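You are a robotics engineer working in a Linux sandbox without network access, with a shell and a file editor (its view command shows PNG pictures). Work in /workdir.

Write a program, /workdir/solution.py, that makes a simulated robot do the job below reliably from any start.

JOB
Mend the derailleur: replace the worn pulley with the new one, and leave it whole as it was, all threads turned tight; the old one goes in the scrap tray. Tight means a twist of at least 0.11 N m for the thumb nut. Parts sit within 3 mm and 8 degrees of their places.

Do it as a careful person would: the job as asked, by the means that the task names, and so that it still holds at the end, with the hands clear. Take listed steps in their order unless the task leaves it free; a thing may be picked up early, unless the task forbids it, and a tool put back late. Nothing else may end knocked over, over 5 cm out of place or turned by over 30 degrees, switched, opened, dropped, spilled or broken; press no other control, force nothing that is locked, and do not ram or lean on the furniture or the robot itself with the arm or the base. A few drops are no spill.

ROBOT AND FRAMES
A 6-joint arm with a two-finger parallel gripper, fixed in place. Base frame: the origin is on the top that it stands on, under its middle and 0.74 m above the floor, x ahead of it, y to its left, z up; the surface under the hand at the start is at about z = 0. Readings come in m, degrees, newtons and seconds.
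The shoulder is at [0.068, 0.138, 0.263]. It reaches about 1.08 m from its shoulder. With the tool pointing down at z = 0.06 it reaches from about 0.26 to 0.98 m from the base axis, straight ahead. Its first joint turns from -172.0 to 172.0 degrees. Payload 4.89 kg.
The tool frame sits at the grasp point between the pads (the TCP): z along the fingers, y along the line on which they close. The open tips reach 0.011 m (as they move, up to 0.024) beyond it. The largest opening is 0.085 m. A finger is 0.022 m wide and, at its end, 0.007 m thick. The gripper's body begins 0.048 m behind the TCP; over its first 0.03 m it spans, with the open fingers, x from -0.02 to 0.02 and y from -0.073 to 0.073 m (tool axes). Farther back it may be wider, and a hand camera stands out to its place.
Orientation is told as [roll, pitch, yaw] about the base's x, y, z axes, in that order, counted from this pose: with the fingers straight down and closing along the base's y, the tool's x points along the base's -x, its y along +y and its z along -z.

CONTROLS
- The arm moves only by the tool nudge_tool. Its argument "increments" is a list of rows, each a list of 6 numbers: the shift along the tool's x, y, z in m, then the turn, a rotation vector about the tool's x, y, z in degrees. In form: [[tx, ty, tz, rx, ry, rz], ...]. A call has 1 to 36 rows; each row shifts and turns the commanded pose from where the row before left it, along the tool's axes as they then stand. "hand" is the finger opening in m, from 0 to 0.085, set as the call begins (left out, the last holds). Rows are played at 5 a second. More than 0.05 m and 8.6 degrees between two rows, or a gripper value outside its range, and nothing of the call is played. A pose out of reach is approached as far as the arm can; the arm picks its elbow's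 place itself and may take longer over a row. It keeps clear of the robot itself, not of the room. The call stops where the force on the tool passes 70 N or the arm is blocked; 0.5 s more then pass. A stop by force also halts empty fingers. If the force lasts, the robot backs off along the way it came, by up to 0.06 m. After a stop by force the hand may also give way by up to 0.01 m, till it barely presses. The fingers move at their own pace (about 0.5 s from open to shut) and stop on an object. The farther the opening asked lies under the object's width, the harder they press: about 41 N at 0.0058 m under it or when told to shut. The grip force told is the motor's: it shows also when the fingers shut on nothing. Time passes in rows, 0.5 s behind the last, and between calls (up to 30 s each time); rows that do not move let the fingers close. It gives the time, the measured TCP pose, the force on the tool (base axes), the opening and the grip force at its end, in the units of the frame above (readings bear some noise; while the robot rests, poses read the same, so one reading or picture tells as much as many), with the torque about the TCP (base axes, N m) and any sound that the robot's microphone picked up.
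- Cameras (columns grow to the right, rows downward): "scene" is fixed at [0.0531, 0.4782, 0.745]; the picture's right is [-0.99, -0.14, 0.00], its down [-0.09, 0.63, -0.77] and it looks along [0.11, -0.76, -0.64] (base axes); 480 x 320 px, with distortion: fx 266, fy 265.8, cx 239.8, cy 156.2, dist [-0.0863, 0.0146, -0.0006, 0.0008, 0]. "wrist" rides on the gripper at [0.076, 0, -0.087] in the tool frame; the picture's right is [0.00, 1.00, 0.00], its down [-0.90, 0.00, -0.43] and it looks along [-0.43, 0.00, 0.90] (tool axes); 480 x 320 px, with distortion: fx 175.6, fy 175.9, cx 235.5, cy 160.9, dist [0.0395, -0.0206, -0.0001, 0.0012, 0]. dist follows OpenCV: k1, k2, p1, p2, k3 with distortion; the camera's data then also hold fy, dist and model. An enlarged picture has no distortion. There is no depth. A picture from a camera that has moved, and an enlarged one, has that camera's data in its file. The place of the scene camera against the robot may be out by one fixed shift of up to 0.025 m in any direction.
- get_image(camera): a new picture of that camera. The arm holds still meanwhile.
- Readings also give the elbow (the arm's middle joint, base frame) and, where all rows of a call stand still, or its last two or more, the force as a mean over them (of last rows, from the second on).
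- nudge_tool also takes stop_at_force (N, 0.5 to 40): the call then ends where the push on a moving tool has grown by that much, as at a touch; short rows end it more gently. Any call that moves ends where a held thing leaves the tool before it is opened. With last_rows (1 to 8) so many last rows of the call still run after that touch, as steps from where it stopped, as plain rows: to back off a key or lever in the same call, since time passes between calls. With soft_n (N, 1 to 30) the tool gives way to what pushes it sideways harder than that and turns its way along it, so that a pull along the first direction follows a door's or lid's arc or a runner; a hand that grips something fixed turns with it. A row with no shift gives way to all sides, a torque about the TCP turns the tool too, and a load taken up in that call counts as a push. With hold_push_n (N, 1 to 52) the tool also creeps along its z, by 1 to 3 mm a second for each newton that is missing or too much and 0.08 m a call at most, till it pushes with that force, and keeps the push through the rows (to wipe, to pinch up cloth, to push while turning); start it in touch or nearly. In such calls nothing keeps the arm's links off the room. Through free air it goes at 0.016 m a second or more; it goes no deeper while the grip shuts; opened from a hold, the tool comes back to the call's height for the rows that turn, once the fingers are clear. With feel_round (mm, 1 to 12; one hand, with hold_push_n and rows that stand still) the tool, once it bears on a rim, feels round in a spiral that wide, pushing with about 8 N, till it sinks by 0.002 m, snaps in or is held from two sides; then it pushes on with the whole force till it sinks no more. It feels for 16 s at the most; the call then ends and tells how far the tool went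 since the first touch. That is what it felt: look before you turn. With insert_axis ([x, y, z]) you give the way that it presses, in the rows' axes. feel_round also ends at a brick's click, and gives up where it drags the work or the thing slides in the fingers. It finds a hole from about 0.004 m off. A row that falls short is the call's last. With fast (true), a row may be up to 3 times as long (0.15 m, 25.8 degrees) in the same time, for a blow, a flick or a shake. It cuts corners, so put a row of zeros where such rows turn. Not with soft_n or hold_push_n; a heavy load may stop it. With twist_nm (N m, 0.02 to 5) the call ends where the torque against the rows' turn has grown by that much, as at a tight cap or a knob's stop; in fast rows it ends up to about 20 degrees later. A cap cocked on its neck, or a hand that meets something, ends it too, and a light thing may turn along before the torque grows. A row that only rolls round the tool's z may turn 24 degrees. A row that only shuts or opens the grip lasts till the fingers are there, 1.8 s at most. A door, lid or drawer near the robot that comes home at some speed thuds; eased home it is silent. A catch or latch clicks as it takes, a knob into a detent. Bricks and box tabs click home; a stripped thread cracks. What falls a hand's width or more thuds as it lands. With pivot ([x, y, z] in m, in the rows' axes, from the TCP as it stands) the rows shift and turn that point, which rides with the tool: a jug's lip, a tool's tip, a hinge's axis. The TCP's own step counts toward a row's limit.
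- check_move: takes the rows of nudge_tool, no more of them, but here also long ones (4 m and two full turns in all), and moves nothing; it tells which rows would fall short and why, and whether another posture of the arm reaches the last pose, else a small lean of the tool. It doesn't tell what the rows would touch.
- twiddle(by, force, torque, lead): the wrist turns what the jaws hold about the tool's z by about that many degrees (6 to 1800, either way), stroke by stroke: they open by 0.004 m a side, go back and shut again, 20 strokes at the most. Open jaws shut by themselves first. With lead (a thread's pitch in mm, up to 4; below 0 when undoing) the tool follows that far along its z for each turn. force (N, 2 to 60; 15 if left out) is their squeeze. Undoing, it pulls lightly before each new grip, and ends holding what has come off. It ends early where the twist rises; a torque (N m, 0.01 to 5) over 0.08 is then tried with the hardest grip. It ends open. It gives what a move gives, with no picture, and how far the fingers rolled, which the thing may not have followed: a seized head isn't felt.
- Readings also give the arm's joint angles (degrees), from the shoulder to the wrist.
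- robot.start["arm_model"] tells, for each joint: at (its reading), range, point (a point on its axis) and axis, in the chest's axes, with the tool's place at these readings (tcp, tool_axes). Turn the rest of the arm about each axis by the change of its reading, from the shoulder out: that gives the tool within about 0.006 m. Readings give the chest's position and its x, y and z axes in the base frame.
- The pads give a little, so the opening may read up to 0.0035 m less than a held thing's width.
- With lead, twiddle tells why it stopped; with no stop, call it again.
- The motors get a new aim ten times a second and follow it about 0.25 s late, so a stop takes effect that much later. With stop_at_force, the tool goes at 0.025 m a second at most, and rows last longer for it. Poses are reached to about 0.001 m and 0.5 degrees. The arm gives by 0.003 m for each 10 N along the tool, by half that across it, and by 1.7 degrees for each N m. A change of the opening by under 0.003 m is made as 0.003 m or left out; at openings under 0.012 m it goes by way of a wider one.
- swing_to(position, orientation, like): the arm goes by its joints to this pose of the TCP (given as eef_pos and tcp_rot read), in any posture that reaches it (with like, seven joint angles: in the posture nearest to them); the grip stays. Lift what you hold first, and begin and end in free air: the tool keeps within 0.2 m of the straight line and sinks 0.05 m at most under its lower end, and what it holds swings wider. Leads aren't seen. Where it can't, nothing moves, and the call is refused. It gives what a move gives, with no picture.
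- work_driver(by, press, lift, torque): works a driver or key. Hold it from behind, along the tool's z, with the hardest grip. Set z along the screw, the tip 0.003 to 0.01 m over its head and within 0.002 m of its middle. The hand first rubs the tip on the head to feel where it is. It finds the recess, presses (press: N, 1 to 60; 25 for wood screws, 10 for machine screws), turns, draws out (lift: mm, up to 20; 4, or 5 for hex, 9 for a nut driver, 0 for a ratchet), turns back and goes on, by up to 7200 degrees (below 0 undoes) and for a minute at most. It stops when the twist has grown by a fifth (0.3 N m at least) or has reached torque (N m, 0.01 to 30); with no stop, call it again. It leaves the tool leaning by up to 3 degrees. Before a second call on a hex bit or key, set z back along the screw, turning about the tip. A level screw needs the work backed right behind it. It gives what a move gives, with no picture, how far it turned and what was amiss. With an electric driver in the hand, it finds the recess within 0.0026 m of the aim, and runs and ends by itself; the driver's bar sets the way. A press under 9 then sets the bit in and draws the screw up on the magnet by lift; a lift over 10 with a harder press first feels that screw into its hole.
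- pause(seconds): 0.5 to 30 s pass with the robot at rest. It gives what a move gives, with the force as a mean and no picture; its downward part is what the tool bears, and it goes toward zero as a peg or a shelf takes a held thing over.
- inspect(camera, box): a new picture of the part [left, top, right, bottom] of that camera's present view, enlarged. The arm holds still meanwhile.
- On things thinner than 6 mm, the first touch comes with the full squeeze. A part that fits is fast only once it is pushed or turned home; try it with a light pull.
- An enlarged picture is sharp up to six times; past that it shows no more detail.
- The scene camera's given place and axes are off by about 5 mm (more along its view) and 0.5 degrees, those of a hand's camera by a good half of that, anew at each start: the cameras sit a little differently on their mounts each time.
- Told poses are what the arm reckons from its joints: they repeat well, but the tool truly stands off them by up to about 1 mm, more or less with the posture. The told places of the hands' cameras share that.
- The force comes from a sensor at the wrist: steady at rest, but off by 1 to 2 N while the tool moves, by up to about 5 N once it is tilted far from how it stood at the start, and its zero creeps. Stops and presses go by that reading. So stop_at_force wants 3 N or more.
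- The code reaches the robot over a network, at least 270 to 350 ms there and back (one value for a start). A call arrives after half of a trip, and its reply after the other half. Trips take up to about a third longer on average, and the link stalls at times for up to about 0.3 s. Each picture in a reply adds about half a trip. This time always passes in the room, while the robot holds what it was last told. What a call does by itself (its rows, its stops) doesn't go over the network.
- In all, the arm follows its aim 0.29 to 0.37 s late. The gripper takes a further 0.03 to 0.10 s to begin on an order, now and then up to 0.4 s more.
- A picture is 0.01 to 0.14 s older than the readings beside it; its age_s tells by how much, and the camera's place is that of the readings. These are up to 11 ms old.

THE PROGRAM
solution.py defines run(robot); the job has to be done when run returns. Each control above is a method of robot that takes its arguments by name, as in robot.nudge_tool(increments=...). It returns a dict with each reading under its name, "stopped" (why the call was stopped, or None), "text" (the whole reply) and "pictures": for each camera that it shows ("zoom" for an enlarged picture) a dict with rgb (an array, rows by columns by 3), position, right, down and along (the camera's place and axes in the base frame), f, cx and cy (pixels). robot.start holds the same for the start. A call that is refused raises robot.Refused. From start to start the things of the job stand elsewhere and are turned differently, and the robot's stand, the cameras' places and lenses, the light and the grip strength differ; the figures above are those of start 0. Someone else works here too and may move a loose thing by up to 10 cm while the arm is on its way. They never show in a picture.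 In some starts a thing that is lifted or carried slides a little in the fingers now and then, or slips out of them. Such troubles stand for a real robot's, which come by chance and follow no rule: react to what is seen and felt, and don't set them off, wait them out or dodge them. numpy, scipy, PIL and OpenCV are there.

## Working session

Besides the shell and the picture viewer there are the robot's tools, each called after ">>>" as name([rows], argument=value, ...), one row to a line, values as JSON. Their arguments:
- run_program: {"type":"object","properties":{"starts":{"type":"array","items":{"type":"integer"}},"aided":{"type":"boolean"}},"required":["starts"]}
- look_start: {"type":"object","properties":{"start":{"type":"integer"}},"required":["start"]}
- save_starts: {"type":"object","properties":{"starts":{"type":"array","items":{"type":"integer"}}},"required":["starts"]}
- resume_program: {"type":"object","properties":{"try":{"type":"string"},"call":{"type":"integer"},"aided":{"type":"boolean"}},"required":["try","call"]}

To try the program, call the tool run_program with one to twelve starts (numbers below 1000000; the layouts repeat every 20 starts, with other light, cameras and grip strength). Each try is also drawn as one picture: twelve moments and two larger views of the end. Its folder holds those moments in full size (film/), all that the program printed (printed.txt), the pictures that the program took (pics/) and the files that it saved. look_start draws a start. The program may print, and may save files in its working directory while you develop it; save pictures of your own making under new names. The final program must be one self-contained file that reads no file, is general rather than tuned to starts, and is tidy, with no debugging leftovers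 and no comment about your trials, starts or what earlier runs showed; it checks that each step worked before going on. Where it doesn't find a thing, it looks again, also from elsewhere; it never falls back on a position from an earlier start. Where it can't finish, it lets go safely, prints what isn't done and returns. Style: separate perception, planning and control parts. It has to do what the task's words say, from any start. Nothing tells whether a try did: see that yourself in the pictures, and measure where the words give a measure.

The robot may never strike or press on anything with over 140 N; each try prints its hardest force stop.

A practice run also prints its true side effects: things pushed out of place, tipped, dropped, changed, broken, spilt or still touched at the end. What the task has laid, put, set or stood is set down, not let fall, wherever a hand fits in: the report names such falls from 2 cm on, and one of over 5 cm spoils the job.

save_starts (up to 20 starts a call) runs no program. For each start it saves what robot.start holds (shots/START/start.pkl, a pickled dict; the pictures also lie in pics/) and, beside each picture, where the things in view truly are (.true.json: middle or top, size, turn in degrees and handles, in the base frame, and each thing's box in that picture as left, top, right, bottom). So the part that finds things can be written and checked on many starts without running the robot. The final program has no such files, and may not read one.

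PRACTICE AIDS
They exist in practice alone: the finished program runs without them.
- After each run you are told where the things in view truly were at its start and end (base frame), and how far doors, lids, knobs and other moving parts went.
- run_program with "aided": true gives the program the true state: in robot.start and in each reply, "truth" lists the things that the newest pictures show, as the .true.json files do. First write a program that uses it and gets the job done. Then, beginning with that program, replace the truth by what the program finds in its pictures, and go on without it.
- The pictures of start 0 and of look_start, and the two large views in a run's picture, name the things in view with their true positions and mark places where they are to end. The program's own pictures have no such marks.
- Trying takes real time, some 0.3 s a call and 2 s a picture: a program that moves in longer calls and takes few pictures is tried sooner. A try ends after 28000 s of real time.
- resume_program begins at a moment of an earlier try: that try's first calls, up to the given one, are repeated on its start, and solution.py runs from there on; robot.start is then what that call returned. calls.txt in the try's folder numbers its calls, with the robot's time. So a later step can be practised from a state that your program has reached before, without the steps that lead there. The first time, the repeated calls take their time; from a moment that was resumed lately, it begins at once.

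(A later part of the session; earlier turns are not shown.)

```bash
cd /workdir && cat src/f_plan.py src/g_control.py
```

```text
# ======================================================================================
# Planning
# ======================================================================================

TRAVEL_FLOOR = 0.036        # nothing travels lower than this, so that it clears any loose thing
LITTER_HEIGHT = 0.03
PLATE_ASTRIDE = 0.034       # the opening that takes in the plate's whole width
PITCHES = (-25.0, 55.0)     # between these the camera and the wrist stay clear of the bench


@dataclass
class Stance:
    """A pose of the tool: pointing down, but for a pitch that raises the camera's side."""
    place: np.ndarray
    yaw: float
    pitch: float = 0.0

    @property
    def axes(self):
        return turned('z', self.yaw) @ turned('y', self.pitch) @ TOOL_DOWN

    @property
    def pose(self):
        return Pose(self.place, self.axes)

    def at(self, z):
        return Stance(at_height(self.place, z), self.yaw, self.pitch)

    def swung(self, axis, yaw):
        """The stance after a turn about an upright axis to this yaw."""
        return Stance(axis + turned('z', yaw - self.yaw) @ (self.place - axis), yaw, self.pitch)

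    def toward(self, other, share):
        return Stance(self.place + share * (other.place - self.place),
                      self.yaw + share * (other.yaw - self.yaw), self.pitch + share * (other.pitch - self.pitch))


def wrist_yaw(yaw, place):
    """The yaw counted so that the wrist's last joint is within its one turn at this place."""
    middle = bearing(place) - np.degrees(np.arcsin(0.137 / max(np.hypot(*place[:2]), 0.2)))
    return middle + wrap(yaw - middle)


def hand_points(opening):
    """Points on the undersides of fingers, links, camera and the pitched wrist, in the tool frame."""
    points = [(-0.055, y, z) for y in np.linspace(-0.05, 0.05, 9) for z in np.linspace(-0.3, -0.14, 12)]
    for low, high in [*hand_boxes(opening), CAMERA_BOX]:
        xs, ys = (np.linspace(low[k], high[k], int((high[k] - low[k]) / 0.006) + 2) for k in (0, 1))
        points += [(x, y, high[2]) for x in xs for y in ys]
    return np.array(points)


class Terrain:
    """The heights of what stands on the bench."""

    def __init__(self, grid, heights):
        self.grid, self.widened = grid, {0.0: heights}

    def under(self, points, margin):
        """The greatest height within the margin of each point."""
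        if margin not in self.widened:
            self.widened[margin] = cv2.dilate(self.widened[0.0], disc(margin, self.grid))
        return self.grid.read(self.widened[margin], points)

    def lowest(self, stance, body, margin):
        """The TCP's height at which the body, points in the tool frame, would touch."""
        offsets = body @ stance.axes.T
        return float(np.max(self.under(stance.place + offsets, margin) - offsets[:, 2]))

    def cruising(self, stance, body):
        """A safe height for the TCP to move about at."""
        hang = -np.min(body @ stance.axes[2])
        return max(self.lowest(stance, body, 0.014) + 0.007, TRAVEL_FLOOR + hang)

    def room(self, stance, body):
        """The widest margin that the body keeps from everything at this stance; below zero if it touches."""
        for margin in (0.016, 0.01, 0.006, 0.004, 0.002, 0.0):
            if self.lowest(stance, body, margin) < stance.place[2] + 0.0005:
                return margin
        return -1.0

    def route(self, start, goal, body, floor):
        """Stances along the straight way to the goal, raised over whatever stands there."""
        turn = max(abs(goal.yaw - start.yaw), abs(goal.pitch - start.pitch))
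        count = int(max(apart(start.place, goal.place) / 0.02, turn / 8)) + 1
        track = [start.toward(goal, k / count) for k in range(count + 1)]
        safe = ndimage.maximum_filter1d([self.cruising(stance, body) for stance in track], 3)
        return [stance.at(max(z, stance.place[2], floor)) for stance, z in zip(track, safe)] + [goal]


class Site:
    """What is known of the bench round the derailleur."""

    def __init__(self, frame, parts):
        self.place_derailleur(frame)
        self.grid = Grid(frame.outward((0.08, 0.03, 0.0)), 0.42, 0.002)
        self.known = np.zeros(self.grid.points().shape[:2], np.uint8)
        self.tray, self.parts = None, parts

    def place_derailleur(self, frame):
        self.frame, self.studs = frame, frame.outward(STUDS)

    def seat(self, part):
        """The pose that a part has on the derailleur."""
        if part.kind is PLATE:
            return Pose.level(at_height(self.studs.mean(0), PLATE_SEAT), bearing(self.studs[0] - self.studs[1]))
        return Pose.level(at_height(self.studs[part.stud], NUT_SEAT if part.kind is NUT else PULLEY_SEAT),
                          self.frame.yaw)

    def sits_home(self, part):
        seat = self.seat(part)
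        return (apart(part.pose.place, seat.place) < 0.002 and part.pose.place[2] < seat.place[2] + 0.0015
                and part.pose.tilt < 5 and (part.kind.round or abs(wrap(part.pose.yaw - seat.yaw, 180)) < 3))

    def nearest_stud(self, place):
        return int(np.argmin([apart(place, stud) for stud in self.studs]))

    def on_stud(self, pose):
        return (apart(pose.place, self.studs[self.nearest_stud(pose.place)]) < 0.004
                and 0.03 < pose.place[2] < STUD_TOP + 0.005)

    def on_bench(self, place, radius):
        """Whether a fair share of a ring round the place is known bench."""
        return self.grid.read(self.known, round_loop(radius, 36, place[:2])).mean() > 0.3

    def can_lie(self, part, pose):
        """Whether the part would be neither in the bench nor in the air at this pose."""
        hull = pose.outward(part.kind.hull())
        below = self.terrain(without=part).under(hull, 0.004).max()
        return pose.place[2] > -0.002 and hull[:, 2].min() < below + 0.008

    def hides_twin(self, part, pose, eye):
        """Whether something else of the same look lies on the line of sight through this pose."""
        twins = [(other.pose.place, 0.45 * part.kind.width) for other in self.parts
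                 if other is not part and other.kind is part.kind and other.pose]
        if part.kind is PLATE:
            twins.append((self.frame.outward(LINKAGE_MIDDLE), 0.025))
        sight = (pose.place - eye) / np.linalg.norm(pose.place - eye)
        return any(np.linalg.norm(np.cross(place - eye, sight)) < radius for place, radius in twins)

    def at_rest(self, part, pose, eye):
        """A seen pose, moved along the line of sight to the exact height of the floor that it lies on."""
        if part.kind is PLATE and abs(wrap(pose.yaw - part.pose.yaw)) > 90:
            pose = Pose(pose.place, pose.axes @ turned('z', 180))
        axes = pose.axes
        if abs(wrap(pose.tilt, 180)) < 5:
            axes = turned('z', pose.yaw) @ turned('x', 180 * (pose.tilt > 90))
        z = self.floor_at(pose.place) - np.min(part.kind.hull() @ axes[2])
        if abs(pose.place[2] - z) > 0.003:
            return pose
        return Pose(eye + (pose.place - eye) * (eye[2] - z) / (eye[2] - pose.place[2]), axes)

    def in_tray(self, pose):
        inside = np.abs(self.tray.inward(pose.place)[:2]) < np.array(TRAY_SIZE) / 2 - 0.015
        return bool(inside.all()) and pose.place[2] < TRAY_RIM - 0.008

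    def floor_at(self, place):
        """The height of the level surface under a place: bench, stand or the tray's floor."""
        if np.all(np.abs(self.frame.inward(place) - STAND_MIDDLE)[:2] < np.array(STAND_SIZE) / 2):
            return STAND_TOP
        if self.tray is not None and np.all(np.abs(self.tray.inward(place)[:2]) < np.array(TRAY_SIZE) / 2):
            return TRAY_FLOOR
        return 0.0

    def corners(self, points):
        return np.round(self.grid.cells(points)[:, ::-1] * 16).astype(np.int32)

    def paint(self, image, points, value):
        """Raises the image to the value within the convex hull of the points."""
        layer = cv2.fillConvexPoly(np.zeros(image.shape, np.uint8), cv2.convexHull(self.corners(points)), 1, shift=4)
        image[layer > 0] = np.maximum(image[layer > 0], value)

    def stand_loop(self, margin=0.0):
        loop = oblong_loop(*(np.array(STAND_SIZE) + 2 * margin), margin + 0.002, 120)
        return self.frame.outward(raised(loop, 0) + STAND_MIDDLE)

    def tray_loop(self, margin=0.0):
        return self.tray.outward(raised(oblong_loop(*(np.array(TRAY_SIZE) + 2 * margin), 0.01, 120), 0))

    def note_bench(self, view):
        self.known |= bare_bench(view, self.grid)
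        self.paint(self.known, self.stand_loop(0.025), 1)

    def note_things(self):
        """Counts the places of the tray and the parts, with their shadows, as bench."""
        self.paint(self.known, self.tray_loop(0.02), 1)
        for part in self.parts:
            if part.pose is not None:
                self.paint(self.known, part.pose.outward(part.kind.hull() * 1.5), 1)

    def strange_heights(self):
        """Heights for what is neither bench nor a known thing. Small patches count as low litter;
        a large one may rise as steeply as the lines of sight that passed it."""
        strange = opened(self.known == 0, 0.004, self.grid)
        inward = ndimage.distance_transform_edt(opened(strange, 0.026, self.grid)) * self.grid.step
        return np.minimum(LITTER_HEIGHT * strange + inward / 0.4, 0.29).astype(np.float32)

    def terrain(self, without=None):
        heights = self.strange_heights()
        self.paint(heights, self.stand_loop(), STAND_TOP)
        for one, other, radius, top in DERAILLEUR_BARS:
            loop = np.vstack([round_loop(radius, 24, one), round_loop(radius, 24, other)])
            self.paint(heights, self.frame.outward(raised(loop, 0)), top)
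        if self.tray is not None:
            tray = np.zeros_like(heights)
            cv2.fillConvexPoly(tray, self.corners(self.tray_loop(0.002)), TRAY_RIM, shift=4)
            cv2.fillConvexPoly(tray, self.corners(self.tray_loop(-0.004)), TRAY_FLOOR, shift=4)
            heights = np.maximum(heights, tray)
        for part in self.parts:
            if part is not without and part.pose is not None:
                self.paint_part(heights, part)
        return Terrain(self.grid, heights)

    def paint_part(self, heights, part):
        hull = part.pose.outward(part.kind.hull())
        top = hull[:, 2].max()
        if part.kind is PLATE and part.pose.tilt < 10:
            self.paint(heights, part.pose.outward(raised(oblong_loop(0.036, 0.006, 0.001, 40), 0)), top)
            top -= 0.009
        self.paint(heights, hull, top)


def parking_spots(site, part, near):
    """Free places on the bench for a part, the handiest first. The plate goes beside the cage, away from
    the linkage, and the nuts to either side of that, so that none is carried over another."""
    terrain = site.terrain(without=part)
    wish = site.frame.outward((0.11 * np.sign(STUDS[part.stud, 0]) if part.kind is NUT else 0.0, 0.08, 0.0))
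    if site.floor_at(near) != STAND_TOP:
        wish = near
    spots = Grid(wish, 0.24, 0.012).points().reshape(-1, 3)
    reach = np.hypot(spots[:, 0], spots[:, 1])
    run = site.frame.axes[:, 0] * (part.kind.length - part.kind.width) / 2
    free = (reach > 0.35) & (reach < 0.82)
    for share in (-1, 0, 1):
        free &= terrain.under(spots + share * run, round(part.kind.width / 2 + 0.036, 3)) == 0
    spots = spots[free]
    behind = site.frame.inward(spots)[:, 1] < 0
    return spots[np.argsort(np.linalg.norm(spots - at_height(wish, 0), axis=1) + 0.15 * behind)]


def grasp_stance(kind, middle, yaw, pitch=0.0, floor=0.0):
    """The stance at which the closed fingers hold a part as deep as is right for it and the floor allows."""
    lean = np.radians(pitch)
    depth = min(kind.grip_depth, (middle[2] - floor - 0.001 - 0.011 * abs(np.sin(lean))) / np.cos(lean))
    along = Stance(middle, yaw, pitch).axes[:, 2]
    return Stance(middle - along * (finger_reach(kind.grip_width) - depth), yaw, pitch)


@dataclass
class Berth:
    """How the hand works at a stud: its pitch, and the yaws between which it can turn."""
    stud: np.ndarray
    pitch: float
    low: float
    high: float

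    def stance(self, yaw, height):
        """The stance for gripping a nut whose middle is at this height."""
        return grasp_stance(NUT, at_height(self.stud, height), yaw, self.pitch)


def grasps(site, part, wished_yaw, lean):
    """Ways to take a part, as stances with the opening to come down with; the best first.

    The tool leans as asked against the part's axis. A part that lies far over is taken so that
    pitching the tool the other way turns it as near upright as can be."""
    terrain, kind, pose, found = site.terrain(without=part), part.kind, part.pose, []
    axis, floor = pose.axes[:, 2], site.floor_at(pose.place)
    yaws = pose.yaw + kind.grip_yaws
    if kind.round and 12 < pose.tilt < 168:
        yaws = bearing(axis) + np.arange(0, 360, 15.0)
    for spare in (0.013, 0.007, 0.004):
        body = hand_points(kind.grip_width + spare)
        for yaw in yaws:
            slant = -180 if pose.tilt > 168 else np.degrees(np.arctan2(axis @ heading(yaw), axis[2]))
            wished = np.clip(lean + slant * (pose.tilt > 5), -25, 25)
            for pitch in {wished, 0.0, -12.0, 12.0, 24.0}:
                stance = grasp_stance(kind, pose.place, wrist_yaw(yaw, pose.place), pitch, floor)
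                room = terrain.room(stance, body)
                cost = (0.00004 * abs(wrap(yaw - wished_yaw)) + 0.03 * (pitch != wished) + 0.03 * (slant > 45)
                        + 0.05 * abs(axis @ heading(yaw + 90)))
                if room >= 0:
                    found.append((room + spare - cost, stance, kind.grip_width + spare))
    return [(stance, opening) for _, stance, opening in sorted(found, key=lambda item: -item[0])]


def righting_grasps(site, plate):
    """Stances for pinching an overturned plate near an end, clear of its rib; the roomiest first."""
    terrain, body, found = site.terrain(without=plate), hand_points(PLATE_ASTRIDE), []
    z = site.floor_at(plate.pose.place) + 0.008 + finger_reach(0.0)
    for end in (-0.032, 0.032):
        place = at_height(plate.pose.outward((end, 0.0, PLATE_CORE)), z)
        stances = [Stance(place, wrist_yaw(plate.pose.yaw + turn, place)) for turn in (0, 180)]
        found += [(terrain.room(stance, body), stance) for stance in stances]
    return [stance for room, stance in sorted(found, key=lambda item: -item[0]) if room >= 0]


def clearing_strokes(site, part):
    """Ways to draw a cramped part into the clear, as pairs of a stance with the closed fingertips
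    on the part and a level shift; the roomiest first."""
    terrain, body, found = site.terrain(without=part), hand_points(0.0), []
    hull = part.pose.outward(part.kind.hull())

    def crowding(shift):
        return sum(np.maximum(terrain.under(hull + share * shift, margin) - hull[:, 2].min(), 0).mean()
                   for share in (0.3, 0.6, 1.0) for margin in (0.0, 0.016))

    shift = min((0.025 * heading(yaw) for yaw in range(0, 360, 20)), key=crowding)
    for ahead in (0.0, 0.2, 0.4):
        tip = at_height(part.pose.place + ahead * shift, part.pose.place[2] + part.kind.height / 2)
        for yaw in range(0, 360, 30):
            start = Stance(tip + finger_reach(0.0) * UP, wrist_yaw(yaw, tip))
            room = min(terrain.room(Stance(start.place + share * shift, start.yaw), body) for share in (0, 0.5, 1))
            if room >= 0:
                found.append((room - 0.015 * ahead, start))
    return [(start, shift) for _, start in sorted(found, key=lambda item: -item[0])]


def levelling_pitch(hold):
    """The tool's pitch that brings a held part as near level as can be."""
    pitch = np.degrees(np.arctan2(hold.axes[0, 2], -hold.axes[2, 2]))
    return float(np.clip(pitch, *PITCHES)) if abs(pitch) > 2 else 0.0


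def stance_for(hold, place, yaw, pitch=0.0):
    """The stance that brings the middle of a held part to a place."""
    stance = Stance(np.zeros(3), wrist_yaw(yaw, place), pitch)
    return Stance(place - stance.axes @ hold.place, stance.yaw, pitch)


def yaw_for(hold, yaw):
    """The tool's yaw that gives a held part this yaw."""
    return yaw - hold.carried_by(Stance(np.zeros(3), 0.0).pose).yaw


def lookout(target, height, yaw):
    """A stance from which the wrist camera sees the target in front of the fingers."""
    behind = 0.076 - (height + 0.087 - target[2]) * np.tan(np.radians(12))
    return Stance(at_height(target + behind * heading(yaw), height), wrist_yaw(yaw, target))


# ======================================================================================
# Control
# ======================================================================================

class Trouble(Exception):
    """Something stands in the way of the step at hand."""


class Jolt(Trouble):
    """The arm has stopped itself at a sudden force."""


class LetGo(Exception):
    """The part is out of the hand but not where it belongs, and has to be taken again."""


STILL = [0.0] * 6


def stepped(pose, row):
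    return Pose(pose.outward(row[:3]), pose.axes @ Rotation.from_rotvec(row[3:], degrees=True).as_matrix())


class Arm:
    """Moves the tool by increments and keeps account of the pose that it has been told."""

    def __init__(self, robot):
        self.robot, self.reading = robot, robot.start
        self.aim = self.tool
        self.yaw = wrist_yaw(self.reading['tcp_rot'][2], self.aim.place)
        self.carried_width = None
        self.jolts = 0

    @property
    def tool(self):
        turn = Rotation.from_euler('xyz', self.reading['tcp_rot'], degrees=True).as_matrix()
        return Pose(np.array(self.reading['eef_pos'], float), turn @ TOOL_DOWN)

    @property
    def stance(self):
        return Stance(self.aim.place, self.yaw, float(np.degrees(np.arcsin(self.aim.axes[2, 0]))))

    @property
    def opening(self):
        return float(np.clip(self.reading['width'], 0, WIDEST))

    @property
    def force(self):
        return np.array(self.reading.get('mean force', self.reading['wrist_force']), float)

    @property
    def torque(self):
        return float(self.reading['wrist_torque'][2])

    def rows(self, stances, step, turn):
        """Rows through the stances. They are rounded as the robot rounds them, so no error builds up."""
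        rows, aim, last = [], self.aim, self.stance
        for stance in stances:
            way, swing = np.linalg.norm(stance.place - last.place), stance.yaw - last.yaw
            only_rolls = way < 0.0001 and abs(swing) > 1 and max(abs(stance.pitch), abs(last.pitch)) < 0.3
            limit = max(turn, 23.5) if only_rolls else turn
            count = int(max(way / step, np.hypot(swing, stance.pitch - last.pitch) / limit) - 1e-6) + 1
            for k in range(1, count + 1):
                change = last.toward(stance, k / count).pose.relative_to(aim)
                turns = Rotation.from_matrix(change.axes).as_rotvec(degrees=True)
                row = [float(value) for value in (*np.round(change.place, 4), *np.round(turns, 1))]
                if only_rolls:
                    row[:5] = STILL[:5]
                if any(row):
                    rows.append(row)
                    aim = stepped(aim, row)
            last = stance
        return rows

    def can_follow(self, stances):
        rows = self.rows(stances, 0.2, 45)
        return len(rows) <= 36 and 'would fall short' not in self.robot.check_move(increments=rows or [STILL])

    def aim_at(self, pose):
        self.yaw += wrap(bearing(pose.axes[:, 1]) - 90 - self.yaw)
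        self.aim = pose

    def play(self, rows, **options):
        """Plays rows and tells whether a touch ended them. A stop that was not asked for raises."""
        start = self.aim.place
        self.reading = self.robot.nudge_tool(increments=rows, **options)
        for row in rows:
            self.aim_at(stepped(self.aim, row))
        stopped = self.reading['stopped'] or ''
        short = any(key.startswith('out of reach') for key in self.reading)
        touched = 'as much as was asked' in stopped
        if touched:
            line = self.aim.place - start
            self.aim = Pose(start + line * ((self.tool.place - start) @ line) / max(line @ line, 1e-12), self.aim.axes)
        elif stopped or short or 'hold_push_n' in options:
            self.aim_at(self.tool)
        if self.carried_width and ('left the tool' in stopped or self.opening < self.carried_width - 0.004):
            self.carried_width = None
            raise LetGo('it slipped out of the fingers')
        if short:
            raise Trouble('a pose is out of reach')
        if stopped and not (touched or 'left the tool' in stopped or 'hold_push_n' in options):
            raise Jolt('the arm was ' + stopped)
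        return touched

    def follow(self, stances, step=0.04, **options):
        rows = self.rows(stances, step, 8) or [STILL]
        return any(self.play(rows[k:k + 36], **options) for k in range(0, len(rows), 36))

    def settle(self, place):
        """Takes up the level error that the joints' friction leaves."""
        for _ in range(3):
            error = at_height(place - self.tool.place, 0)
            if np.linalg.norm(error) < 0.0004:
                break
            self.shift(0.8 * error)

    def shift(self, step):
        self.follow([Stance(self.aim.place + step, self.yaw, self.stance.pitch)])

    def feel_to(self, z, force, step=0.002):
        """Goes straight up or down to a height, and tells whether it met something on the way."""
        return self.follow([self.stance.at(z)], step, stop_at_force=force)

    def feel_round(self):
        """Rubs the held thing round on the rim that it bears on till it sinks over it."""
        self.play([STILL, STILL], hold_push_n=8, feel_round=2, insert_axis=np.round(-self.aim.axes[2], 3).tolist())

    def give_way(self, free_force):
        """Shifts the way that the tool is being pushed sideways."""
        self.shift(np.clip(at_height(self.force - free_force, 0) * 0.0002, -0.0015, 0.0015))

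    def grip(self, opening):
        self.play([STILL, STILL], hand=float(np.clip(opening, 0, WIDEST)))

    def stroke(self, opening, axis, yaw, start=None, pull=0.0):
        """Sets the fingers, takes the start if one is given, turns about an upright axis to a yaw, and may
        end with a pull upward. Tells whether it ran through: a rare jolt only costs the stroke."""
        start = start or self.stance
        if abs(start.pitch) < 0.3:
            way = [start, Stance(start.place, yaw)]
        else:
            way = [start.swung(axis, step) for step in np.linspace(start.yaw, yaw, 2 + int(abs(yaw - start.yaw) / 8))]
        rows = [STILL] + self.rows(way + [way[-1].at(start.place[2] + pull)], 0.005, 8)
        if pull:
            rows += [STILL, STILL]
        try:
            self.play(rows, hand=opening)
        except Jolt:
            self.jolts += 1
            if self.jolts > 4:
                raise
            return False
        return True


class Eye:
    """The wrist camera, with what has been learnt of its mount and its colour cast."""

    def __init__(self, robot, arm):
        self.robot, self.arm = robot, arm
        self.mount, self.white = np.zeros(6), np.ones(3)
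        self.blank = View(robot.start['pictures']['wrist'])
        self.on_tool = self.blank.camera.relative_to(arm.tool)

    def view(self, picture):
        return View(picture, self.arm.tool, self.arm.opening, self.mount, self.white)

    def wide(self):
        return self.view(self.robot.get_image(camera='wrist')['pictures']['wrist'])

    def balanced(self, centre):
        """A wide view, from which the colour cast is taken anew."""
        picture = self.robot.get_image(camera='wrist')['pictures']['wrist']
        self.white = bench_white(View(picture, self.arm.tool, self.arm.opening), Grid(centre, 0.3, 0.005))
        return self.view(picture)

    def enlarged(self, place, radius):
        """The enlarged picture that shows at least this radius round a place."""
        tool = self.arm.tool
        self.blank.camera = remounted(self.on_tool.carried_by(tool), tool, self.mount)
        size = np.array(self.blank.rgb.shape[1::-1])
        half = size * np.clip(radius / max(self.blank.pixel_size(place), 1e-6) / size[1], 1 / 12, 1 / 2)
        middle = np.clip(self.blank.project(place)[0], half, size - half)
        box = [int(round(edge)) for edge in (*(middle - half), *(middle + half))]
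        return self.robot.inspect(camera='wrist', box=box)['pictures']['zoom']

    def close(self, place, radius):
        return self.view(self.enlarged(place, radius))
```

```bash
cd /workdir && sed -n 1,330p src/h_job.py
```

```text
SURVEY_HEIGHT = 0.35        # of the TCP, over everything that stands on the bench
TRIES = 5
STROKE = 28.0               # the fingers keep clear of the plate's rib this far to either side
NUT_OPEN, NUT_LIGHT, NUT_FIRM = 0.029, 0.018, 0.0136
BEARING = 0.07              # N m; a nut that takes more than this has reached the plate
TIGHT, TIGHT_ENOUGH = 0.17, 0.13        # N m, aimed at and accepted


class Job:
    def __init__(self, robot):
        self.robot = robot
        self.arm = Arm(robot)
        self.eye = Eye(robot, self.arm)
        self.site = None
        self.nuts = [Part('the first thumb nut', NUT, stud=0), Part('the second thumb nut', NUT, stud=1)]
        self.plate = Part('the cage plate', PLATE)
        self.worn = Part('the worn pulley', WORN_PULLEY)
        self.new = Part('the new pulley', NEW_PULLEY)
        self.held = self.hold = None        # the part in the hand, and its pose in the tool frame
        self.berths = {}                    # by the stud's number
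        self.free_force = self.arm.force    # what the wrist reads when nothing pushes on the hand

    def steps(self):
        """What is to be done, as pairs of words and action."""
        def move(part, put):
            return lambda: self.move(part, put)

        return [('find the derailleur', self.find_derailleur),
                ('find the new pulley and the scrap tray', self.survey),
                ('measure the derailleur', self.measure_derailleur),
                *((f'take off {part.name}', move(part, self.park)) for part in (*self.nuts, self.plate)),
                ('check where the scrap tray is', self.find_tray),
                ('lay the worn pulley in the scrap tray', move(self.worn, self.scrap)),
                ('fit the new pulley', move(self.new, self.mount)),
                ('put the cage plate back', move(self.plate, self.mount)),
                *((f'put back and tighten {nut.name}', move(nut, self.mount)) for nut in self.nuts[::-1]),
                ('check the scrap tray', self.check_scrap)]

    # ---- Getting about ----

    def body(self, opening=0.0):
        """The undersides of the hand, at its present opening and at another, and of what it holds."""
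        points = [hand_points(self.arm.opening), hand_points(max(opening, self.arm.opening))]
        if self.held:
            points.append(self.hold.outward(self.held.kind.hull()))
        return np.vstack(points)

    def terrain(self):
        return self.site.terrain(without=self.held)

    def above(self, stance, opening=0.0):
        """The stance, raised to a safe height if it is lower."""
        return stance.at(max(stance.place[2], self.terrain().cruising(stance, self.body(opening))))

    def rise(self):
        self.arm.follow([self.above(self.arm.stance)], 0.015)

    def travel(self, goal, opening=None):
        """Goes to a stance in free air, as low as is safe, and tells whether the arm could."""
        start = self.arm.stance
        if self.site is None:
            routes = [[start.at(goal.place[2]), goal]]
        else:
            terrain, body = self.terrain(), self.body(opening or 0.0)
            routes = (terrain.route(start, goal, body, floor) for floor in (0.0, 0.11, 0.2))
        for route in routes:
            if self.arm.can_follow(route[:1] + route[1:-2:3] + route[-2:]):
                self.arm.follow(route, **({} if opening is None else {'hand': opening}))
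                return True
        return False

    def overlook(self, target, height):
        """Brings the camera over a place, and tells whether the arm could."""
        for yaw in (self.arm.yaw, bearing(target), bearing(target) - 60, bearing(target) + 60):
            stance = lookout(target, height, yaw)
            if self.travel(self.above(stance, WIDEST) if self.site else stance, None if self.held else WIDEST):
                return True
        return False

    def lookouts(self, place):
        """Places and heights to search from: near a place at first, then all over the site."""
        spread = ((0.0, 0.08), (0.2, 0.05), (0.1, 0.22), (0.1, -0.08), (-0.12, 0.12), (0.33, 0.0))
        return ([(place, 0.14), (place, 0.25)]
                + [(self.site.frame.outward((*offset, 0.0)), 0.27) for offset in spread])

    # ---- Finding things ----

    def find_derailleur(self):
        """Follows up what the first pictures show, else sweeps the bench, till the two nuts are made out."""
        leads = []
        for name, tool in (('scene', None), ('wrist', self.arm.tool)):
            picture = self.robot.start['pictures'][name]
            white = bench_white(View(picture, tool, self.arm.opening), Grid((0, 0), 0.9, 0.01))
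            leads += derailleur_sightings(View(picture, tool, self.arm.opening, white=white))
        leads = [frame for _, frame in sorted(leads, key=lambda lead: -lead[0])][:1] + [
            Pose.level(0.55 * heading(yaw), yaw) for yaw in (0, -50, 50, -100, 100, -25, 25)]
        self.arm.follow([self.arm.stance.at(max(SURVEY_HEIGHT, self.arm.stance.place[2]))], hand=WIDEST)
        followed = []
        while leads:
            lead = leads.pop(0)
            if not (self.travel(lookout(lead.place, SURVEY_HEIGHT, lead.yaw)) or self.overlook(lead.place, SURVEY_HEIGHT)):
                continue
            followed.append(lead)
            view = self.eye.balanced(lead.place)
            for _, frame in derailleur_sightings(view)[:2]:
                if apart(frame.place, lead.place) < 0.06:
                    frame = self.see_nuts(frame)
                    if frame is not None:
                        self.site = Site(frame, [*self.nuts, self.plate, self.worn, self.new])
                        self.site.note_bench(view)
                        return
                elif len(followed) < 14 and all(apart(frame.place, old.place) > 0.04 for old in followed):
                    leads.insert(0, frame)
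                    break
        raise Trouble('no derailleur is in sight')

    def see_nuts(self, frame):
        """The derailleur's frame as its two nuts give it, or None if they are not there."""
        view, places = self.eye.close(at_height(frame.place, NUT_SEAT), 0.06), []
        for stud in STUDS:
            poses = (see_part(NUT, view, rough)
                     for rough in part_sightings(NUT, view, frame.outward(stud), 0.025, NUT_SEAT))
            places += [pose.place for pose in poses if pose is not None][:1]
        if len(places) < 2 or abs(apart(*places) - apart(*STUDS)) > 0.005:
            return None
        return Pose.level(at_height(np.mean(places, 0), 0), bearing(places[0] - places[1]))

    def survey(self):
        """Maps the bench from high up and notes the new pulley and the scrap tray."""
        site = self.site
        for count, offset in enumerate(((0.18, 0.03), (0.05, 0.12), (0.15, -0.08), (0.33, 0.05), (-0.1, 0.1))):
            target = site.frame.outward((*offset, 0.0))
            if self.overlook(target, SURVEY_HEIGHT):
                view = self.eye.wide()
                site.note_bench(view)
                site.tray = self.sight_tray(view, target) or site.tray
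                self.new.pose = next(iter(self.sight_part(self.new, view, target)), self.new.pose)
            if count and site.tray is not None and self.new.pose is not None:
                site.note_things()
                return
        raise Trouble('the scrap tray is not in sight' if site.tray is None else 'the new pulley is not in sight')

    def measure_derailleur(self):
        """Looks at the nuts from several sides, which also gives the camera's error on its mount,
        and tells the worn pulley by its rust."""
        site, sights, rust = self.site, [], np.zeros(2)
        place = at_height(site.frame.place, 0.11)
        middle = wrist_yaw(site.frame.yaw, place)
        self.travel(self.above(Stance(place + 0.04 * UP, middle)))
        stances = [self.above(Stance(place, middle + turn)) for turn in range(60, -121, -30)]
        stances = [stance for stance in stances if self.arm.can_follow([stance])]
        for stance in stances[::max(1, (len(stances) - 1) // 2)]:
            if not self.travel(stance):
                continue
            for number in (0, 1):
                guess = Pose.level(at_height(site.studs[number], NUT_SEAT))
                picture = self.eye.enlarged(guess.place, 0.028)
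                view = self.eye.view(picture)
                for rough in part_sightings(NUT, view, guess.place, 0.02, NUT_SEAT)[:1]:
                    pose = see_part(NUT, view, rough)
                    if pose is not None:
                        sights.append((number, view.tool, View(picture).camera, view.camera.inward(pose.place)))
                        rust[number] += rustiness(view, pose.place)
            if len(sights) >= 2:
                self.eye.mount, frame = solve_mount(sights, site.frame)
                site.place_derailleur(frame)
        if len(sights) < 3 or len({sight[0] for sight in sights}) < 2:
            raise Trouble('the thumb nuts are not to be made out')
        if rust.max() < 0.2 or rust.min() > rust.max() / 2:
            raise Trouble('it does not show which pulley is worn')
        self.worn.stud = self.new.stud = int(np.argmax(rust))
        sound = Part('the sound pulley', WORN_PULLEY, stud=1 - self.worn.stud)
        site.parts.append(sound)
        for part in (*self.nuts, self.plate, self.worn, sound):
            part.pose = site.seat(part)

    def sight_tray(self, view, centre):
        poses = (see_tray(view, rough) for rough in tray_sightings(view, centre, 0.3)
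                 if self.site.on_bench(rough.place, 0.09))
        return next((pose for pose in poses if pose is not None), None)

    def sight_part(self, part, view, centre):
        """Rough poses that the part may have: on the bench, not printed on something, and not a twin's."""
        return [pose for pose in part_sightings(part.kind, view, centre, 0.3, 0.012)
                if self.site.on_bench(pose.place, part.kind.length / 2 + 0.02)
                and not self.site.hides_twin(part, pose, view.camera.place)]

    def find_tray(self):
        for target, height in self.lookouts(self.site.tray.place):
            if self.overlook(target, height):
                tray = self.sight_tray(self.eye.wide(), target)
                if tray is not None:
                    self.site.tray = tray
                    return
        raise Trouble('the scrap tray is not to be found')

    def spot(self, part, guess):
        """Looks closely at where the part is thought to be, and gives its pose or None."""
        kind = part.kind
        radius = 0.55 * kind.length + 0.01
        view = self.eye.close(guess.place, radius)
        pose = see_part(kind, view, guess)
        if pose is None:
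            roughs = [rough for rough in part_sightings(kind, view, guess.place, radius, guess.place[2])
                      if not self.site.hides_twin(part, rough, view.camera.place)][:3]
            poses = (see(kind, view, rough) for see in (see_part, see_fallen_part) for rough in roughs)
            pose = next((pose for pose in poses if pose is not None and self.site.can_lie(part, pose)), None)
        if pose is None or not self.site.can_lie(part, pose) or self.site.hides_twin(part, pose, view.camera.place):
            return None
        return self.site.at_rest(part, pose, view.camera.place)

    def search(self, part):
        """Finds a part that is not where it was."""
        last = part.pose
        for target, height in self.lookouts(at_height(last.place, 0.0)):
            if not self.overlook(target, height):
                continue
            roughs = self.sight_part(part, self.eye.wide(), target)
            for rough in sorted(roughs, key=lambda pose: apart(pose.place, last.place))[:3]:
                for _ in range(2):
                    pose = self.spot(part, rough) if self.overlook(rough.place, 0.1) else None
                    if pose is not None:
                        part.pose = pose
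                        return
                    rough = next((other for other in self.sight_part(part, self.eye.wide(), rough.place)
                                  if apart(other.place, rough.place) < 0.05), None)
                    if rough is None:
                        break
        raise Trouble(f'{part.name} is not to be found')

    def locate(self, part):
        pose = self.spot(part, part.pose)
        if pose is None:
            self.search(part)
        else:
            part.pose = pose

    def see_hold(self):
        """Measures how the part sits between the pads, and tells whether it could be made out."""
        part = self.held
        view = self.eye.close(self.arm.tool.outward(self.hold.place), 0.5 * part.kind.length + 0.008)
        hold = see_held_part(part.kind, view, self.hold)
        self.hold = hold or self.hold
        return hold is not None

    # ---- Taking and letting go ----

    def move(self, part, put):
        """Takes a part and puts it away; if it gets out of the hand, it is found and taken again."""
        for _ in range(2 * TRIES):
            try:
                if not self.held:
                    self.take(part)
                put(part)
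                return
            except LetGo as mishap:
                print(f'{part.name}: {mishap}')
                if self.held:
                    part.pose = self.hold.carried_by(self.arm.tool)
                    self.held = None
                    self.rise()
                    self.search(part)
            except Jolt as mishap:
                print(f'{part.name}: {mishap}')
                if self.held and not self.arm.carried_width:
                    self.release()
                self.rise()
        raise Trouble(f'{part.name} would not go where it belongs')

    def can_reach(self, stance):
        return self.arm.can_follow([self.arm.stance.at(0.12), stance.at(0.12), stance])

    def choose_grasp(self, part):
        """A stance and an opening for taking the part, or None if it lies amiss or too cramped."""
        if part.kind is PLATE and part.pose.tilt > 60:
            return None
        if part.kind is NUT and self.site.on_stud(part.pose):
            berth = self.berth(self.site.nearest_stud(part.pose.place))
            return grasp_stance(NUT, part.pose.place, berth.low, berth.pitch), NUT_OPEN
        lean = self.berth(part.stud).pitch if part.kind is NUT else 0.0
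        return next((grasp for grasp in grasps(self.site, part, self.arm.yaw, lean)[:120]
                     if self.can_reach(grasp[0])), None)

    def take(self, part):
        """Looks at the part from just above, grips it and lifts it clear. A part that is hidden from
        there is gripped where it has been seen from elsewhere more than once."""
        for attempt in range(3 * TRIES):
            grasp = self.choose_grasp(part)
            if grasp is None:
                self.rearrange(part)
                continue
            if not self.travel(self.above(*grasp), grasp[1]):
                raise Trouble(f'{part.name} is out of reach')
            expected, looked_from = part.pose, self.arm.stance
            self.locate(part)
            grasp, error = self.choose_grasp(part), apart(part.pose.place, expected.place)
            if grasp is None:
                continue
            ready = (error < 0.012 and apart(self.arm.stance.place, looked_from.place) < 0.001
                     and abs(grasp[0].yaw - self.arm.yaw) < 25 and abs(grasp[0].pitch - looked_from.pitch) < 5)
            if not ready and attempt > 1 and error < 0.004:
                ready = self.travel(self.above(*grasp), grasp[1])
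            if ready and self.grip(part, *grasp) and self.loosen(part):
                return
        raise Trouble(f'{part.name} could not be taken')

    def rearrange(self, part):
        """Makes a part fit to be gripped, and finds it again."""
        if not (part.kind is PLATE and part.pose.tilt > 60 and self.turn_over(part) or self.draw_clear(part)):
            raise Trouble(f'there is no room to grip {part.name}')
        self.rise()
        self.search(part)

    def turn_over(self, plate):
        """Pinches an overturned plate, which stands it on its edge, and tips it on till it lies on its back."""
        arm = self.arm
        for stance in righting_grasps(self.site, plate):
            if self.can_reach(stance) and self.travel(self.above(stance, PLATE_ASTRIDE), PLATE_ASTRIDE):
                arm.feel_to(stance.place[2], 6, 0.004)
                arm.grip(0.0)
                arm.grip(0.013)
                across = stance.axes[:, 1] * np.sign(stance.axes[:, 1] @ plate.pose.axes[:, 2] + 1e-6)
                arm.follow([Stance(arm.aim.place - 0.014 * across, arm.yaw)], 0.003, stop_at_force=6)
                arm.feel_to(stance.place[2] + 0.018, 9, 0.003)
                return True
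        return False

    def draw_clear(self, part):
        """Lays the closed fingertips on a cramped part and draws it a little way into the clear."""
        arm = self.arm
```

```bash
cd /workdir && sed -n 331,620p src/h_job.py; cat dev/suffix.py dev/dropper.py; cat /tmp/p_plate.py /tmp/p_pul.py /tmp/seed.py
```

```text
        for stance, shift in clearing_strokes(self.site, part)[:12]:
            if self.can_reach(stance) and self.travel(self.above(stance), 0.0):
                if arm.feel_to(stance.place[2] - 0.004, 4):
                    arm.follow([Stance(arm.aim.place + shift, arm.yaw)], 0.003, hold_push_n=4)
                return True
        return False

    def grip(self, part, stance, opening):
        arm, kind = self.arm, part.kind
        clear = self.terrain().lowest(stance, hand_points(opening), 0.01) + 0.003
        arm.follow([stance.at(arm.stance.place[2]), stance.at(max(clear, stance.place[2]))], 0.01, hand=opening)
        arm.settle(stance.place)
        arm.feel_to(stance.place[2], 6)
        self.free_force = arm.force
        if arm.tool.place[2] < stance.place[2] + 0.003:
            arm.grip(kind.grip_width - 0.008)
            if abs(arm.opening - kind.grip_width) < 0.003:
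                self.held, self.hold = part, part.pose.relative_to(arm.tool)
                self.see_hold()
                return True
            arm.grip(opening)
        self.rise()
        return False

    def loosen(self, part):
        """Gets the gripped part off whatever it is on, or lets go of it."""
        if part.kind is NUT and self.site.on_stud(part.pose) and part.pose.tilt < 30:
            free = self.wind_off(part)
        else:
            free = self.lift()
        if not free:
            self.release()
        return free

    def lift(self):
        """Draws the held part straight up, or goes back down if it holds fast."""
        arm = self.arm
        low, clear = arm.stance.place[2], self.above(arm.stance).place[2]
        arm.carried_width = arm.opening
        for _ in range(2):
            if not arm.feel_to(clear, 9, 0.003):
                return True
            arm.feel_to(low, 9)
            arm.give_way(self.free_force)
        arm.carried_width = None
        return False

    def release(self):
        """Opens the fingers where they are and draws them up."""
        part, self.arm.carried_width = self.held, None
        part.pose = self.hold.carried_by(self.arm.tool)
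        self.held = None
        self.arm.grip(max(self.arm.opening, part.kind.grip_width) + 0.011)
        self.rise()

    # ---- Putting down ----

    def hover(self, place, yaw):
        """Brings the held part, as level as can be, over a place, and tells whether the arm could."""
        stance, terrain = stance_for(self.hold, at_height(place, 0.0), yaw, levelling_pitch(self.hold)), self.terrain()
        down = stance.at(terrain.lowest(stance, self.body(), 0.0))
        gap = down.place[2] - terrain.lowest(stance, self.hold.outward(self.held.kind.hull()), 0.0)
        return gap < 0.012 and self.can_reach(down) and self.travel(self.above(stance))

    def set_down(self, part):
        """Lowers the held part till it bears, and leaves it there unless something is in the way."""
        arm = self.arm
        self.see_hold()
        touch = self.terrain().lowest(arm.stance, self.body(), 0.0)
        if arm.feel_to(touch + 0.005, 4, 0.005) or arm.feel_to(touch - 0.002, 4, 0.0012):
            if arm.tool.place[2] > touch + 0.006:
                self.rise()
                return False
        self.release()
        self.locate(part)
        return True

    def park(self, part):
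        """Leaves the held part on a free place of the bench."""
        refused = []
        yaw = self.arm.yaw
        if part.kind is PLATE:
            yaw += wrap(yaw_for(self.hold, self.site.frame.yaw) - yaw, 180)
        for spot in parking_spots(self.site, part, self.arm.stance.place):
            if len(refused) < 12 and all(apart(spot, other) > 0.035 for other in refused):
                yaws = [bearing(spot) + turn for turn in (0, -45, 45, -90, 90)]
                if levelling_pitch(self.hold) < 25:
                    yaws.insert(0, yaw)
                if any(self.hover(spot, choice) for choice in yaws) and self.set_down(part):
                    return
                refused.append(spot)
        raise Trouble(f'there is no free place for {part.name}')

    def scrap(self, part):
        """Lays the held pulley in the middle of the tray, if it can with the fingers opening along its length."""
        for attempt in range(TRIES):
            tray = self.site.tray
            yaws = sorted((wrist_yaw(tray.yaw + turn, tray.place) for turn in (90, -90)),
                          key=lambda yaw: abs(yaw - self.arm.yaw))
            if not any(self.hover(tray.place, yaw) for yaw in (*yaws, bearing(tray.place))):
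                raise Trouble('the scrap tray is out of reach')
            if (attempt or tray_is_at(self.eye.wide(), tray)) and self.set_down(part):
                self.find_tray()
                if not self.site.in_tray(part.pose):
                    raise LetGo('it does not lie in the tray')
                return
            self.find_tray()
        raise Trouble('the pulley cannot be laid in the tray')

    def check_scrap(self):
        self.find_tray()
        self.locate(self.worn)
        if not self.site.in_tray(self.worn.pose):
            self.move(self.worn, self.scrap)

    # ---- Fitting ----

    def mounting_stance(self, part, seat):
        """The stance that has the held part on its seat."""
        if part.kind is NUT:
            berth = self.berth(part.stud)
            return stance_for(self.hold, seat.place, berth.high, berth.pitch)
        terrain, body = self.terrain(), hand_points(part.kind.grip_width + 0.011)
        if part.kind is PLATE:
            yaws = yaw_for(self.hold, seat.yaw) + np.array([0, 180])
        else:
            yaws = seat.yaw + np.array([0, -15, 15, 180, -30, 30])
        for yaw in yaws:
            stance = stance_for(self.hold, seat.place, yaw)
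            if (part.kind is PLATE or terrain.room(stance, body) > 0) and self.can_reach(stance):
                return stance
        raise Trouble(f'there is no room to fit {part.name}')

    def mount(self, part):
        """Puts the held part on its stud or studs, tightens a nut, and checks how it sits."""
        seat = self.site.seat(part)
        stance = self.mounting_stance(part, seat)
        for offset in ((0, 0), (0, 0), (0.001, 0), (-0.001, 0), (0, 0.001), (0, -0.001)):
            if self.hold.carried_by(stance.pose).tilt > 4:
                break
            if not self.travel(self.above(stance)):
                raise Trouble('the derailleur is out of reach')
            if not self.see_hold() or self.hold.carried_by(stance.pose).tilt > 4:
                break
            yaw = stance.yaw
            if part.kind is PLATE:
                yaw += wrap(yaw_for(self.hold, seat.yaw) - yaw, 180)
            if self.insert(part, seat.place + (*offset, 0), yaw, stance.pitch):
                if part.kind is NUT:
                    self.wind_on(self.berth(part.stud))
                self.release()
                self.locate(part)
                if not self.site.sits_home(part):
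                    raise LetGo('it does not sit home')
                return
        self.park(part)
        raise LetGo('it was put down for a better grip')

    def insert(self, part, place, yaw, pitch):
        """Lowers the held part over the stud, and draws it up again if it does not go on."""
        arm = self.arm
        rest = THREAD_START if part.kind is NUT else place[2]
        over = stance_for(self.hold, at_height(place, STUD_TOP + part.kind.height / 2 + 0.002), yaw, pitch)
        home = stance_for(self.hold, at_height(place, rest), yaw, pitch).place[2]
        arm.follow([over.at(arm.stance.place[2]), over], 0.005)
        arm.settle(over.place)
        arm.feel_to(home - 0.0018, 6)
        for _ in range(2):
            if arm.tool.place[2] > home + 0.002:
                arm.feel_round()
        self.see_hold()
        reached = self.hold.carried_by(arm.tool).place
        if reached[2] < rest + 0.002 and apart(reached, place) < 0.003:
            return True
        arm.feel_to(self.above(arm.stance).place[2], 15, 0.003)
        return False

    # ---- Turning the nuts ----

    def berth(self, number):
        """How the hand can work at a stud: upright where the arm allows it, else leaning."""
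        if number not in self.berths:
            found = []
            for flip, pitch in ((0, 0), (0, 3), (0, 6), (180, 0), (0, 9), (0, 12)):
                found.append(self.widest_berth(self.site.studs[number], self.site.frame.yaw + flip, pitch))
                if found[-1].high - found[-1].low > 42:
                    break
            self.berths[number] = max(found, key=lambda berth: berth.high - berth.low)
        if self.berths[number].high - self.berths[number].low < 25:
            raise Trouble('the hand cannot turn at this nut')
        return self.berths[number]

    def widest_berth(self, stud, yaw, pitch):
        """The berth round a yaw, as wide as the arm can follow with some way to spare."""
        yaw = wrist_yaw(yaw, stud)
        trial = Berth(stud - 0.002 * heading(bearing(stud)), pitch, yaw, yaw)
        middle = trial.stance(yaw, NUT_SEAT - 0.002)
        if not self.can_reach(middle):
            return trial
        way = [self.arm.stance.at(0.12), middle.at(0.12), middle]
        low, high = (next((yaw + side * (turn - 4) for turn in np.arange(STROKE + 4, 4, -6)
                           if self.arm.can_follow(way + [middle.swung(trial.stud, yaw + side * turn)])), yaw)
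                     for side in (-1, 1))
        return Berth(stud, pitch, low, high)

    def wind_off(self, nut):
        """Undoes the gripped nut stroke by stroke till a light pull lifts it, and tells whether it came."""
        arm, berth = self.arm, self.berth(self.site.nearest_stud(nut.pose.place))
        stud, stroke = berth.stud, berth.high - berth.low
        stud[:2] = self.hold.carried_by(arm.tool).place[:2]
        height, stuck = nut.pose.place[2], 0
        for _ in range(int(10 * 360 / stroke)):
            nearly = height > THREAD_START - 0.001
            if arm.stroke(NUT_FIRM, stud, berth.high, pull=0.003 * nearly):
                stuck = stuck + 1 if abs(arm.torque) > 0.1 else 0
                if stuck > 5:
                    raise Trouble(f'{nut.name} does not turn')
                height = min(height + THREAD_PITCH * stroke / 360 * (not stuck), THREAD_START)
                if nearly and arm.force[2] > self.free_force[2] - 2.5 and self.lift():
                    return True
            arm.stroke(NUT_OPEN, stud, berth.low, berth.stance(arm.yaw, height))
            self.free_force = arm.force
        return False

    def wind_on(self, berth):
        """Runs the nut down with a light grip, which slips before the thread can suffer, then tightens it."""
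        arm, stud, stroke = self.arm, berth.stud, berth.high - berth.low
        arm.carried_width = None
        height, idle = THREAD_START, []
        for _ in range(int(10 * 360 / stroke)):
            arm.stroke(NUT_LIGHT, stud, berth.low)
            twist = arm.torque
            height = max(height - THREAD_PITCH * stroke / 360, NUT_SEAT)
            arm.stroke(NUT_OPEN, stud, berth.high, berth.stance(arm.yaw, height))
            idle.append(arm.torque)
            if twist - np.mean(idle) > BEARING:
                if self.tighten(berth, np.mean(idle)):
                    self.hold = Pose.level(at_height(stud, NUT_SEAT)).relative_to(arm.tool)
                    return
                arm.stroke(NUT_OPEN, stud, berth.high, berth.stance(arm.yaw, height))
        self.release()
        raise LetGo('it does not draw tight')

    def tighten(self, berth, idle):
        """Turns on in small steps with the hardest grip while the twist stays up; tells whether it got tight.
        The twist is read as each step ends, since the pads creep at rest."""
        arm, twists = self.arm, []
        while arm.yaw > berth.low + 3 and arm.stroke(NUT_FIRM, berth.stud, max(arm.yaw - 5, berth.low)):
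            twists.append(arm.torque - idle)
            if len(twists) > 1 and np.mean(sorted(twists)[-2:]) > TIGHT:
                return True
            if len(twists) > 1 and max(twists[-2:]) < BEARING:
                return False
        return len(twists) > 2 and sorted(twists)[-3] > TIGHT_ENOUGH

    # ---- Ending ----

    def withdraw(self):
        """Leaves nothing in the hand, and takes the hand up and away."""
        if self.held and self.site.on_stud(self.hold.carried_by(self.arm.tool)):
            self.release()
        if self.held:
            self.park(self.held)
        if self.site is not None:
            self.rise()
            self.arm.follow([self.arm.stance.at(max(self.arm.stance.place[2], 0.2))], hand=WIDEST)


def run(robot):
    job = Job(robot)
    steps = job.steps()
    try:
        while steps:
            steps[0][1]()
            steps.pop(0)
        print('The derailleur is mended.')
    except (Trouble, LetGo, robot.Refused) as trouble:
        print(f'Stopped: {trouble}. Not done: ' + '; '.join(words for words, _ in steps) + '.')
    try:
        job.withdraw()
    except (Trouble, LetGo, robot.Refused) as trouble:
        print(f'The hand could not be withdrawn: {trouble}.')


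# ---- DEV ----
import pickle as _pk, traceback as _tb, time as _time
_LOG=[]
class _Rec:
    def __init__(s,r): s._r=r;s.start=r.start;s.Refused=r.Refused;_LOG.append(('start',{},r.start))
    def __getattr__(s,n):
        def f(**k):
            rep=getattr(s._r,n)(**k);_LOG.append((n,k,{a:b for a,b in rep.items() if a not in('text','chest axes','elbow')}));return rep
        return f
def _fmt(x):
    if isinstance(x,Pose): return 'P%s y%.1f t%.1f'%(np.round(x.place*1e3,1).tolist(),x.yaw,x.tilt)
    if isinstance(x,Stance): return 'S%s y%.1f p%.0f'%(np.round(x.place*1e3,1).tolist(),x.yaw,x.pitch)
    if isinstance(x,Berth): return 'B(%.0f..%.0f p%.0f)'%(x.low,x.high,x.pitch)
    if isinstance(x,Part): return x.name[4:]
    if isinstance(x,np.ndarray): return str(np.round(x*1e3,1).tolist())
    if isinstance(x,(list,tuple)): return '['+', '.join(_fmt(y) for y in x[:4])+']'
    if isinstance(x,(float,np.floating)): return '%.4g'%x
    if callable(x): return x.__name__
    return '' if isinstance(x,View) else str(x)
_TXT=[];_D=[0];_STATES={}
def _state(j):
    if j.site is None: return None
    P=lambda p:None if p is None else (p.place.copy(),p.axes.copy())
    return dict(frame=P(j.site.frame),grid=j.site.grid.centre,studs=j.site.studs.copy(),known=np.packbits(j.site.known>0),tray=P(j.site.tray),parts=[(P(p.pose),p.stud) for p in j.site.parts],
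        mount=j.eye.mount.copy(),white=j.eye.white.copy(),aim=P(j.arm.aim),yaw=j.arm.yaw,on_tool=P(j.eye.on_tool))
def _wrap(name):
    f=getattr(Job,name)
    def g(s,*a,**k):
        i=len(_TXT);_TXT.append('%s#%d t%.0f %s(%s)'%(' '*_D[0],len(_LOG),s.arm.reading['time_s'],name,', '.join(_fmt(x) for x in a)));_D[0]+=1
        try:
            r=f(s,*a,**k);_TXT[i]+=' -> '+_fmt(r)
            if name=='see_hold': _TXT[i]+=' hold %s world %s F%s w%.4f g%s'%(np.round(s.hold.place*1e3,1).tolist(),_fmt(s.hold.carried_by(s.arm.tool)),s.arm.force.tolist(),s.arm.opening,s.arm.reading['gripper_force'])
            if name=='measure_derailleur': _TXT[i]+=' mount %s %s'%(_fmt(s.eye.mount),_fmt(s.site.frame))
            if name in('survey','find_tray'): _TXT[i]+=' tray '+_fmt(s.site.tray)
            if name=='tighten': _TXT[i]+=' T%s'%[e[2]['wrist_torque'][2] for e in _LOG[-4:] if 'wrist_torque' in e[2]]
            if _D[0]==1: _STATES[len(_LOG)-1]=_state(s)
            return r
        except BaseException as e: _TXT[i]+=' !! %r'%e;raise
        finally: _D[0]-=1
    setattr(Job,name,g)
for _n in [n for n in vars(Job) if not n.startswith('_') and n not in('body','terrain','above','steps','rise','can_reach','berth','mounting_stance','locate','loosen','lookouts','overlook','travel','choose_grasp','release','rearrange')]: _wrap(_n)
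_run=run
def run(robot):
    t=_time.process_time()
    try: _run(HOOK(_Rec(robot)))
    except BaseException: _TXT.append(_tb.format_exc());print(_tb.format_exc()[-250:])
    finally:
        _TXT.append('cpu %.0f s'%(_time.process_time()-t));_pk.dump(_LOG,open('log.pkl','wb'));_pk.dump(_STATES,open('states.pkl','wb'));open('steps.txt','w').write('\n'.join(_TXT)+'\n')
def HOOK(r): return r

class _Drop:
    """Lets the carried part fall after a number of rows."""
    job=None;left=None;n=0
    def __init__(s,r): s._r=r;s.start=r.start;s.Refused=r.Refused;s.hand=0.085
    def __getattr__(s,n): return getattr(s._r,n)
    def nudge_tool(s,**k):
        j=_Drop.job;s.hand=k.get('hand',s.hand)
        if j is None or _Drop.left is None or not j.arm.carried_width or 'feel_round' in k: return s._r.nudge_tool(**k)
        rows=k['increments'];aim=j.arm.aim
        for i,row in enumerate(rows):
            aim=stepped(aim,row)
            if _Drop.left(j,j.hold.carried_by(aim)):
                _Drop.left=None
                r=s._r.nudge_tool(**dict(k,increments=rows[:i+1]))
                _TXT.append('   DROP %s at %s'%(j.held.name,_fmt(j.hold.carried_by(aim).relative_to(j.site.frame))))
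                s._r.nudge_tool(increments=[STILL]*3,hand=min(0.085,r['width']+0.007))
                r=dict(s._r.nudge_tool(increments=[STILL]*3,hand=s.hand));r['stopped']='stopped: it left the tool'
                return r
        return s._r.nudge_tool(**k)
def HOOK(r): return _Drop(r)
def _near(rng,place,lo,hi,zmin):
    d=rng.uniform(lo,hi)
    return lambda j,p: apart(p.place,place)<d and p.place[2]>zmin
def _away(rng,place,lo,hi,zmin):
    d=rng.uniform(lo,hi)
    return lambda j,p: apart(p.place,place)>d and p.place[2]>zmin
def _try(j,part,put,cond,tag):
    _Drop.job=j;_Drop.left=cond
    try: j.move(part,put);ok='ok'
    except (Trouble,LetGo) as e: ok='FAIL %s'%e
    _TXT.append('RESULT %s %s %s'%(tag,part.name,ok));_Drop.left=None
    return ok=='ok'
print=lambda *a:_TXT.append('   PRINT '+' '.join(map(str,a)))
def _at(rng,j,z,lo=-0.005,hi=0.042):
    y=rng.uniform(lo,hi)
    return lambda j,p: abs(j.site.frame.inward(p.place)[1]-y)<0.01 and p.place[2]>z
def _run(robot):
    j=restored(robot);rng=np.random.default_rng(SEED);p=j.plate
    for n in range(4):
        if not _try(j,p,j.park,_at(rng,j,0.066),'park%d'%n): break
        if not _try(j,p,j.mount,_at(rng,j,0.066),'mount%d'%n): break
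    j.withdraw()
def _run(robot):
    j=restored(robot);rng=np.random.default_rng(SEED);p=j.worn
    for n in range(4):
        tray=j.site.tray.place
        c=_near(rng,tray,0.03,0.09,0.03) if n%2 else _away(rng,j.site.seat(p).place,0.0,0.05,0.062)
        if not _try(j,p,j.scrap,c,'scrap%d'%n): break
        if not _try(j,p,j.mount,_near(rng,j.site.seat(p).place,0.003,0.05,0.06),'mount%d'%n): break
    j.withdraw()
SEED=1
```

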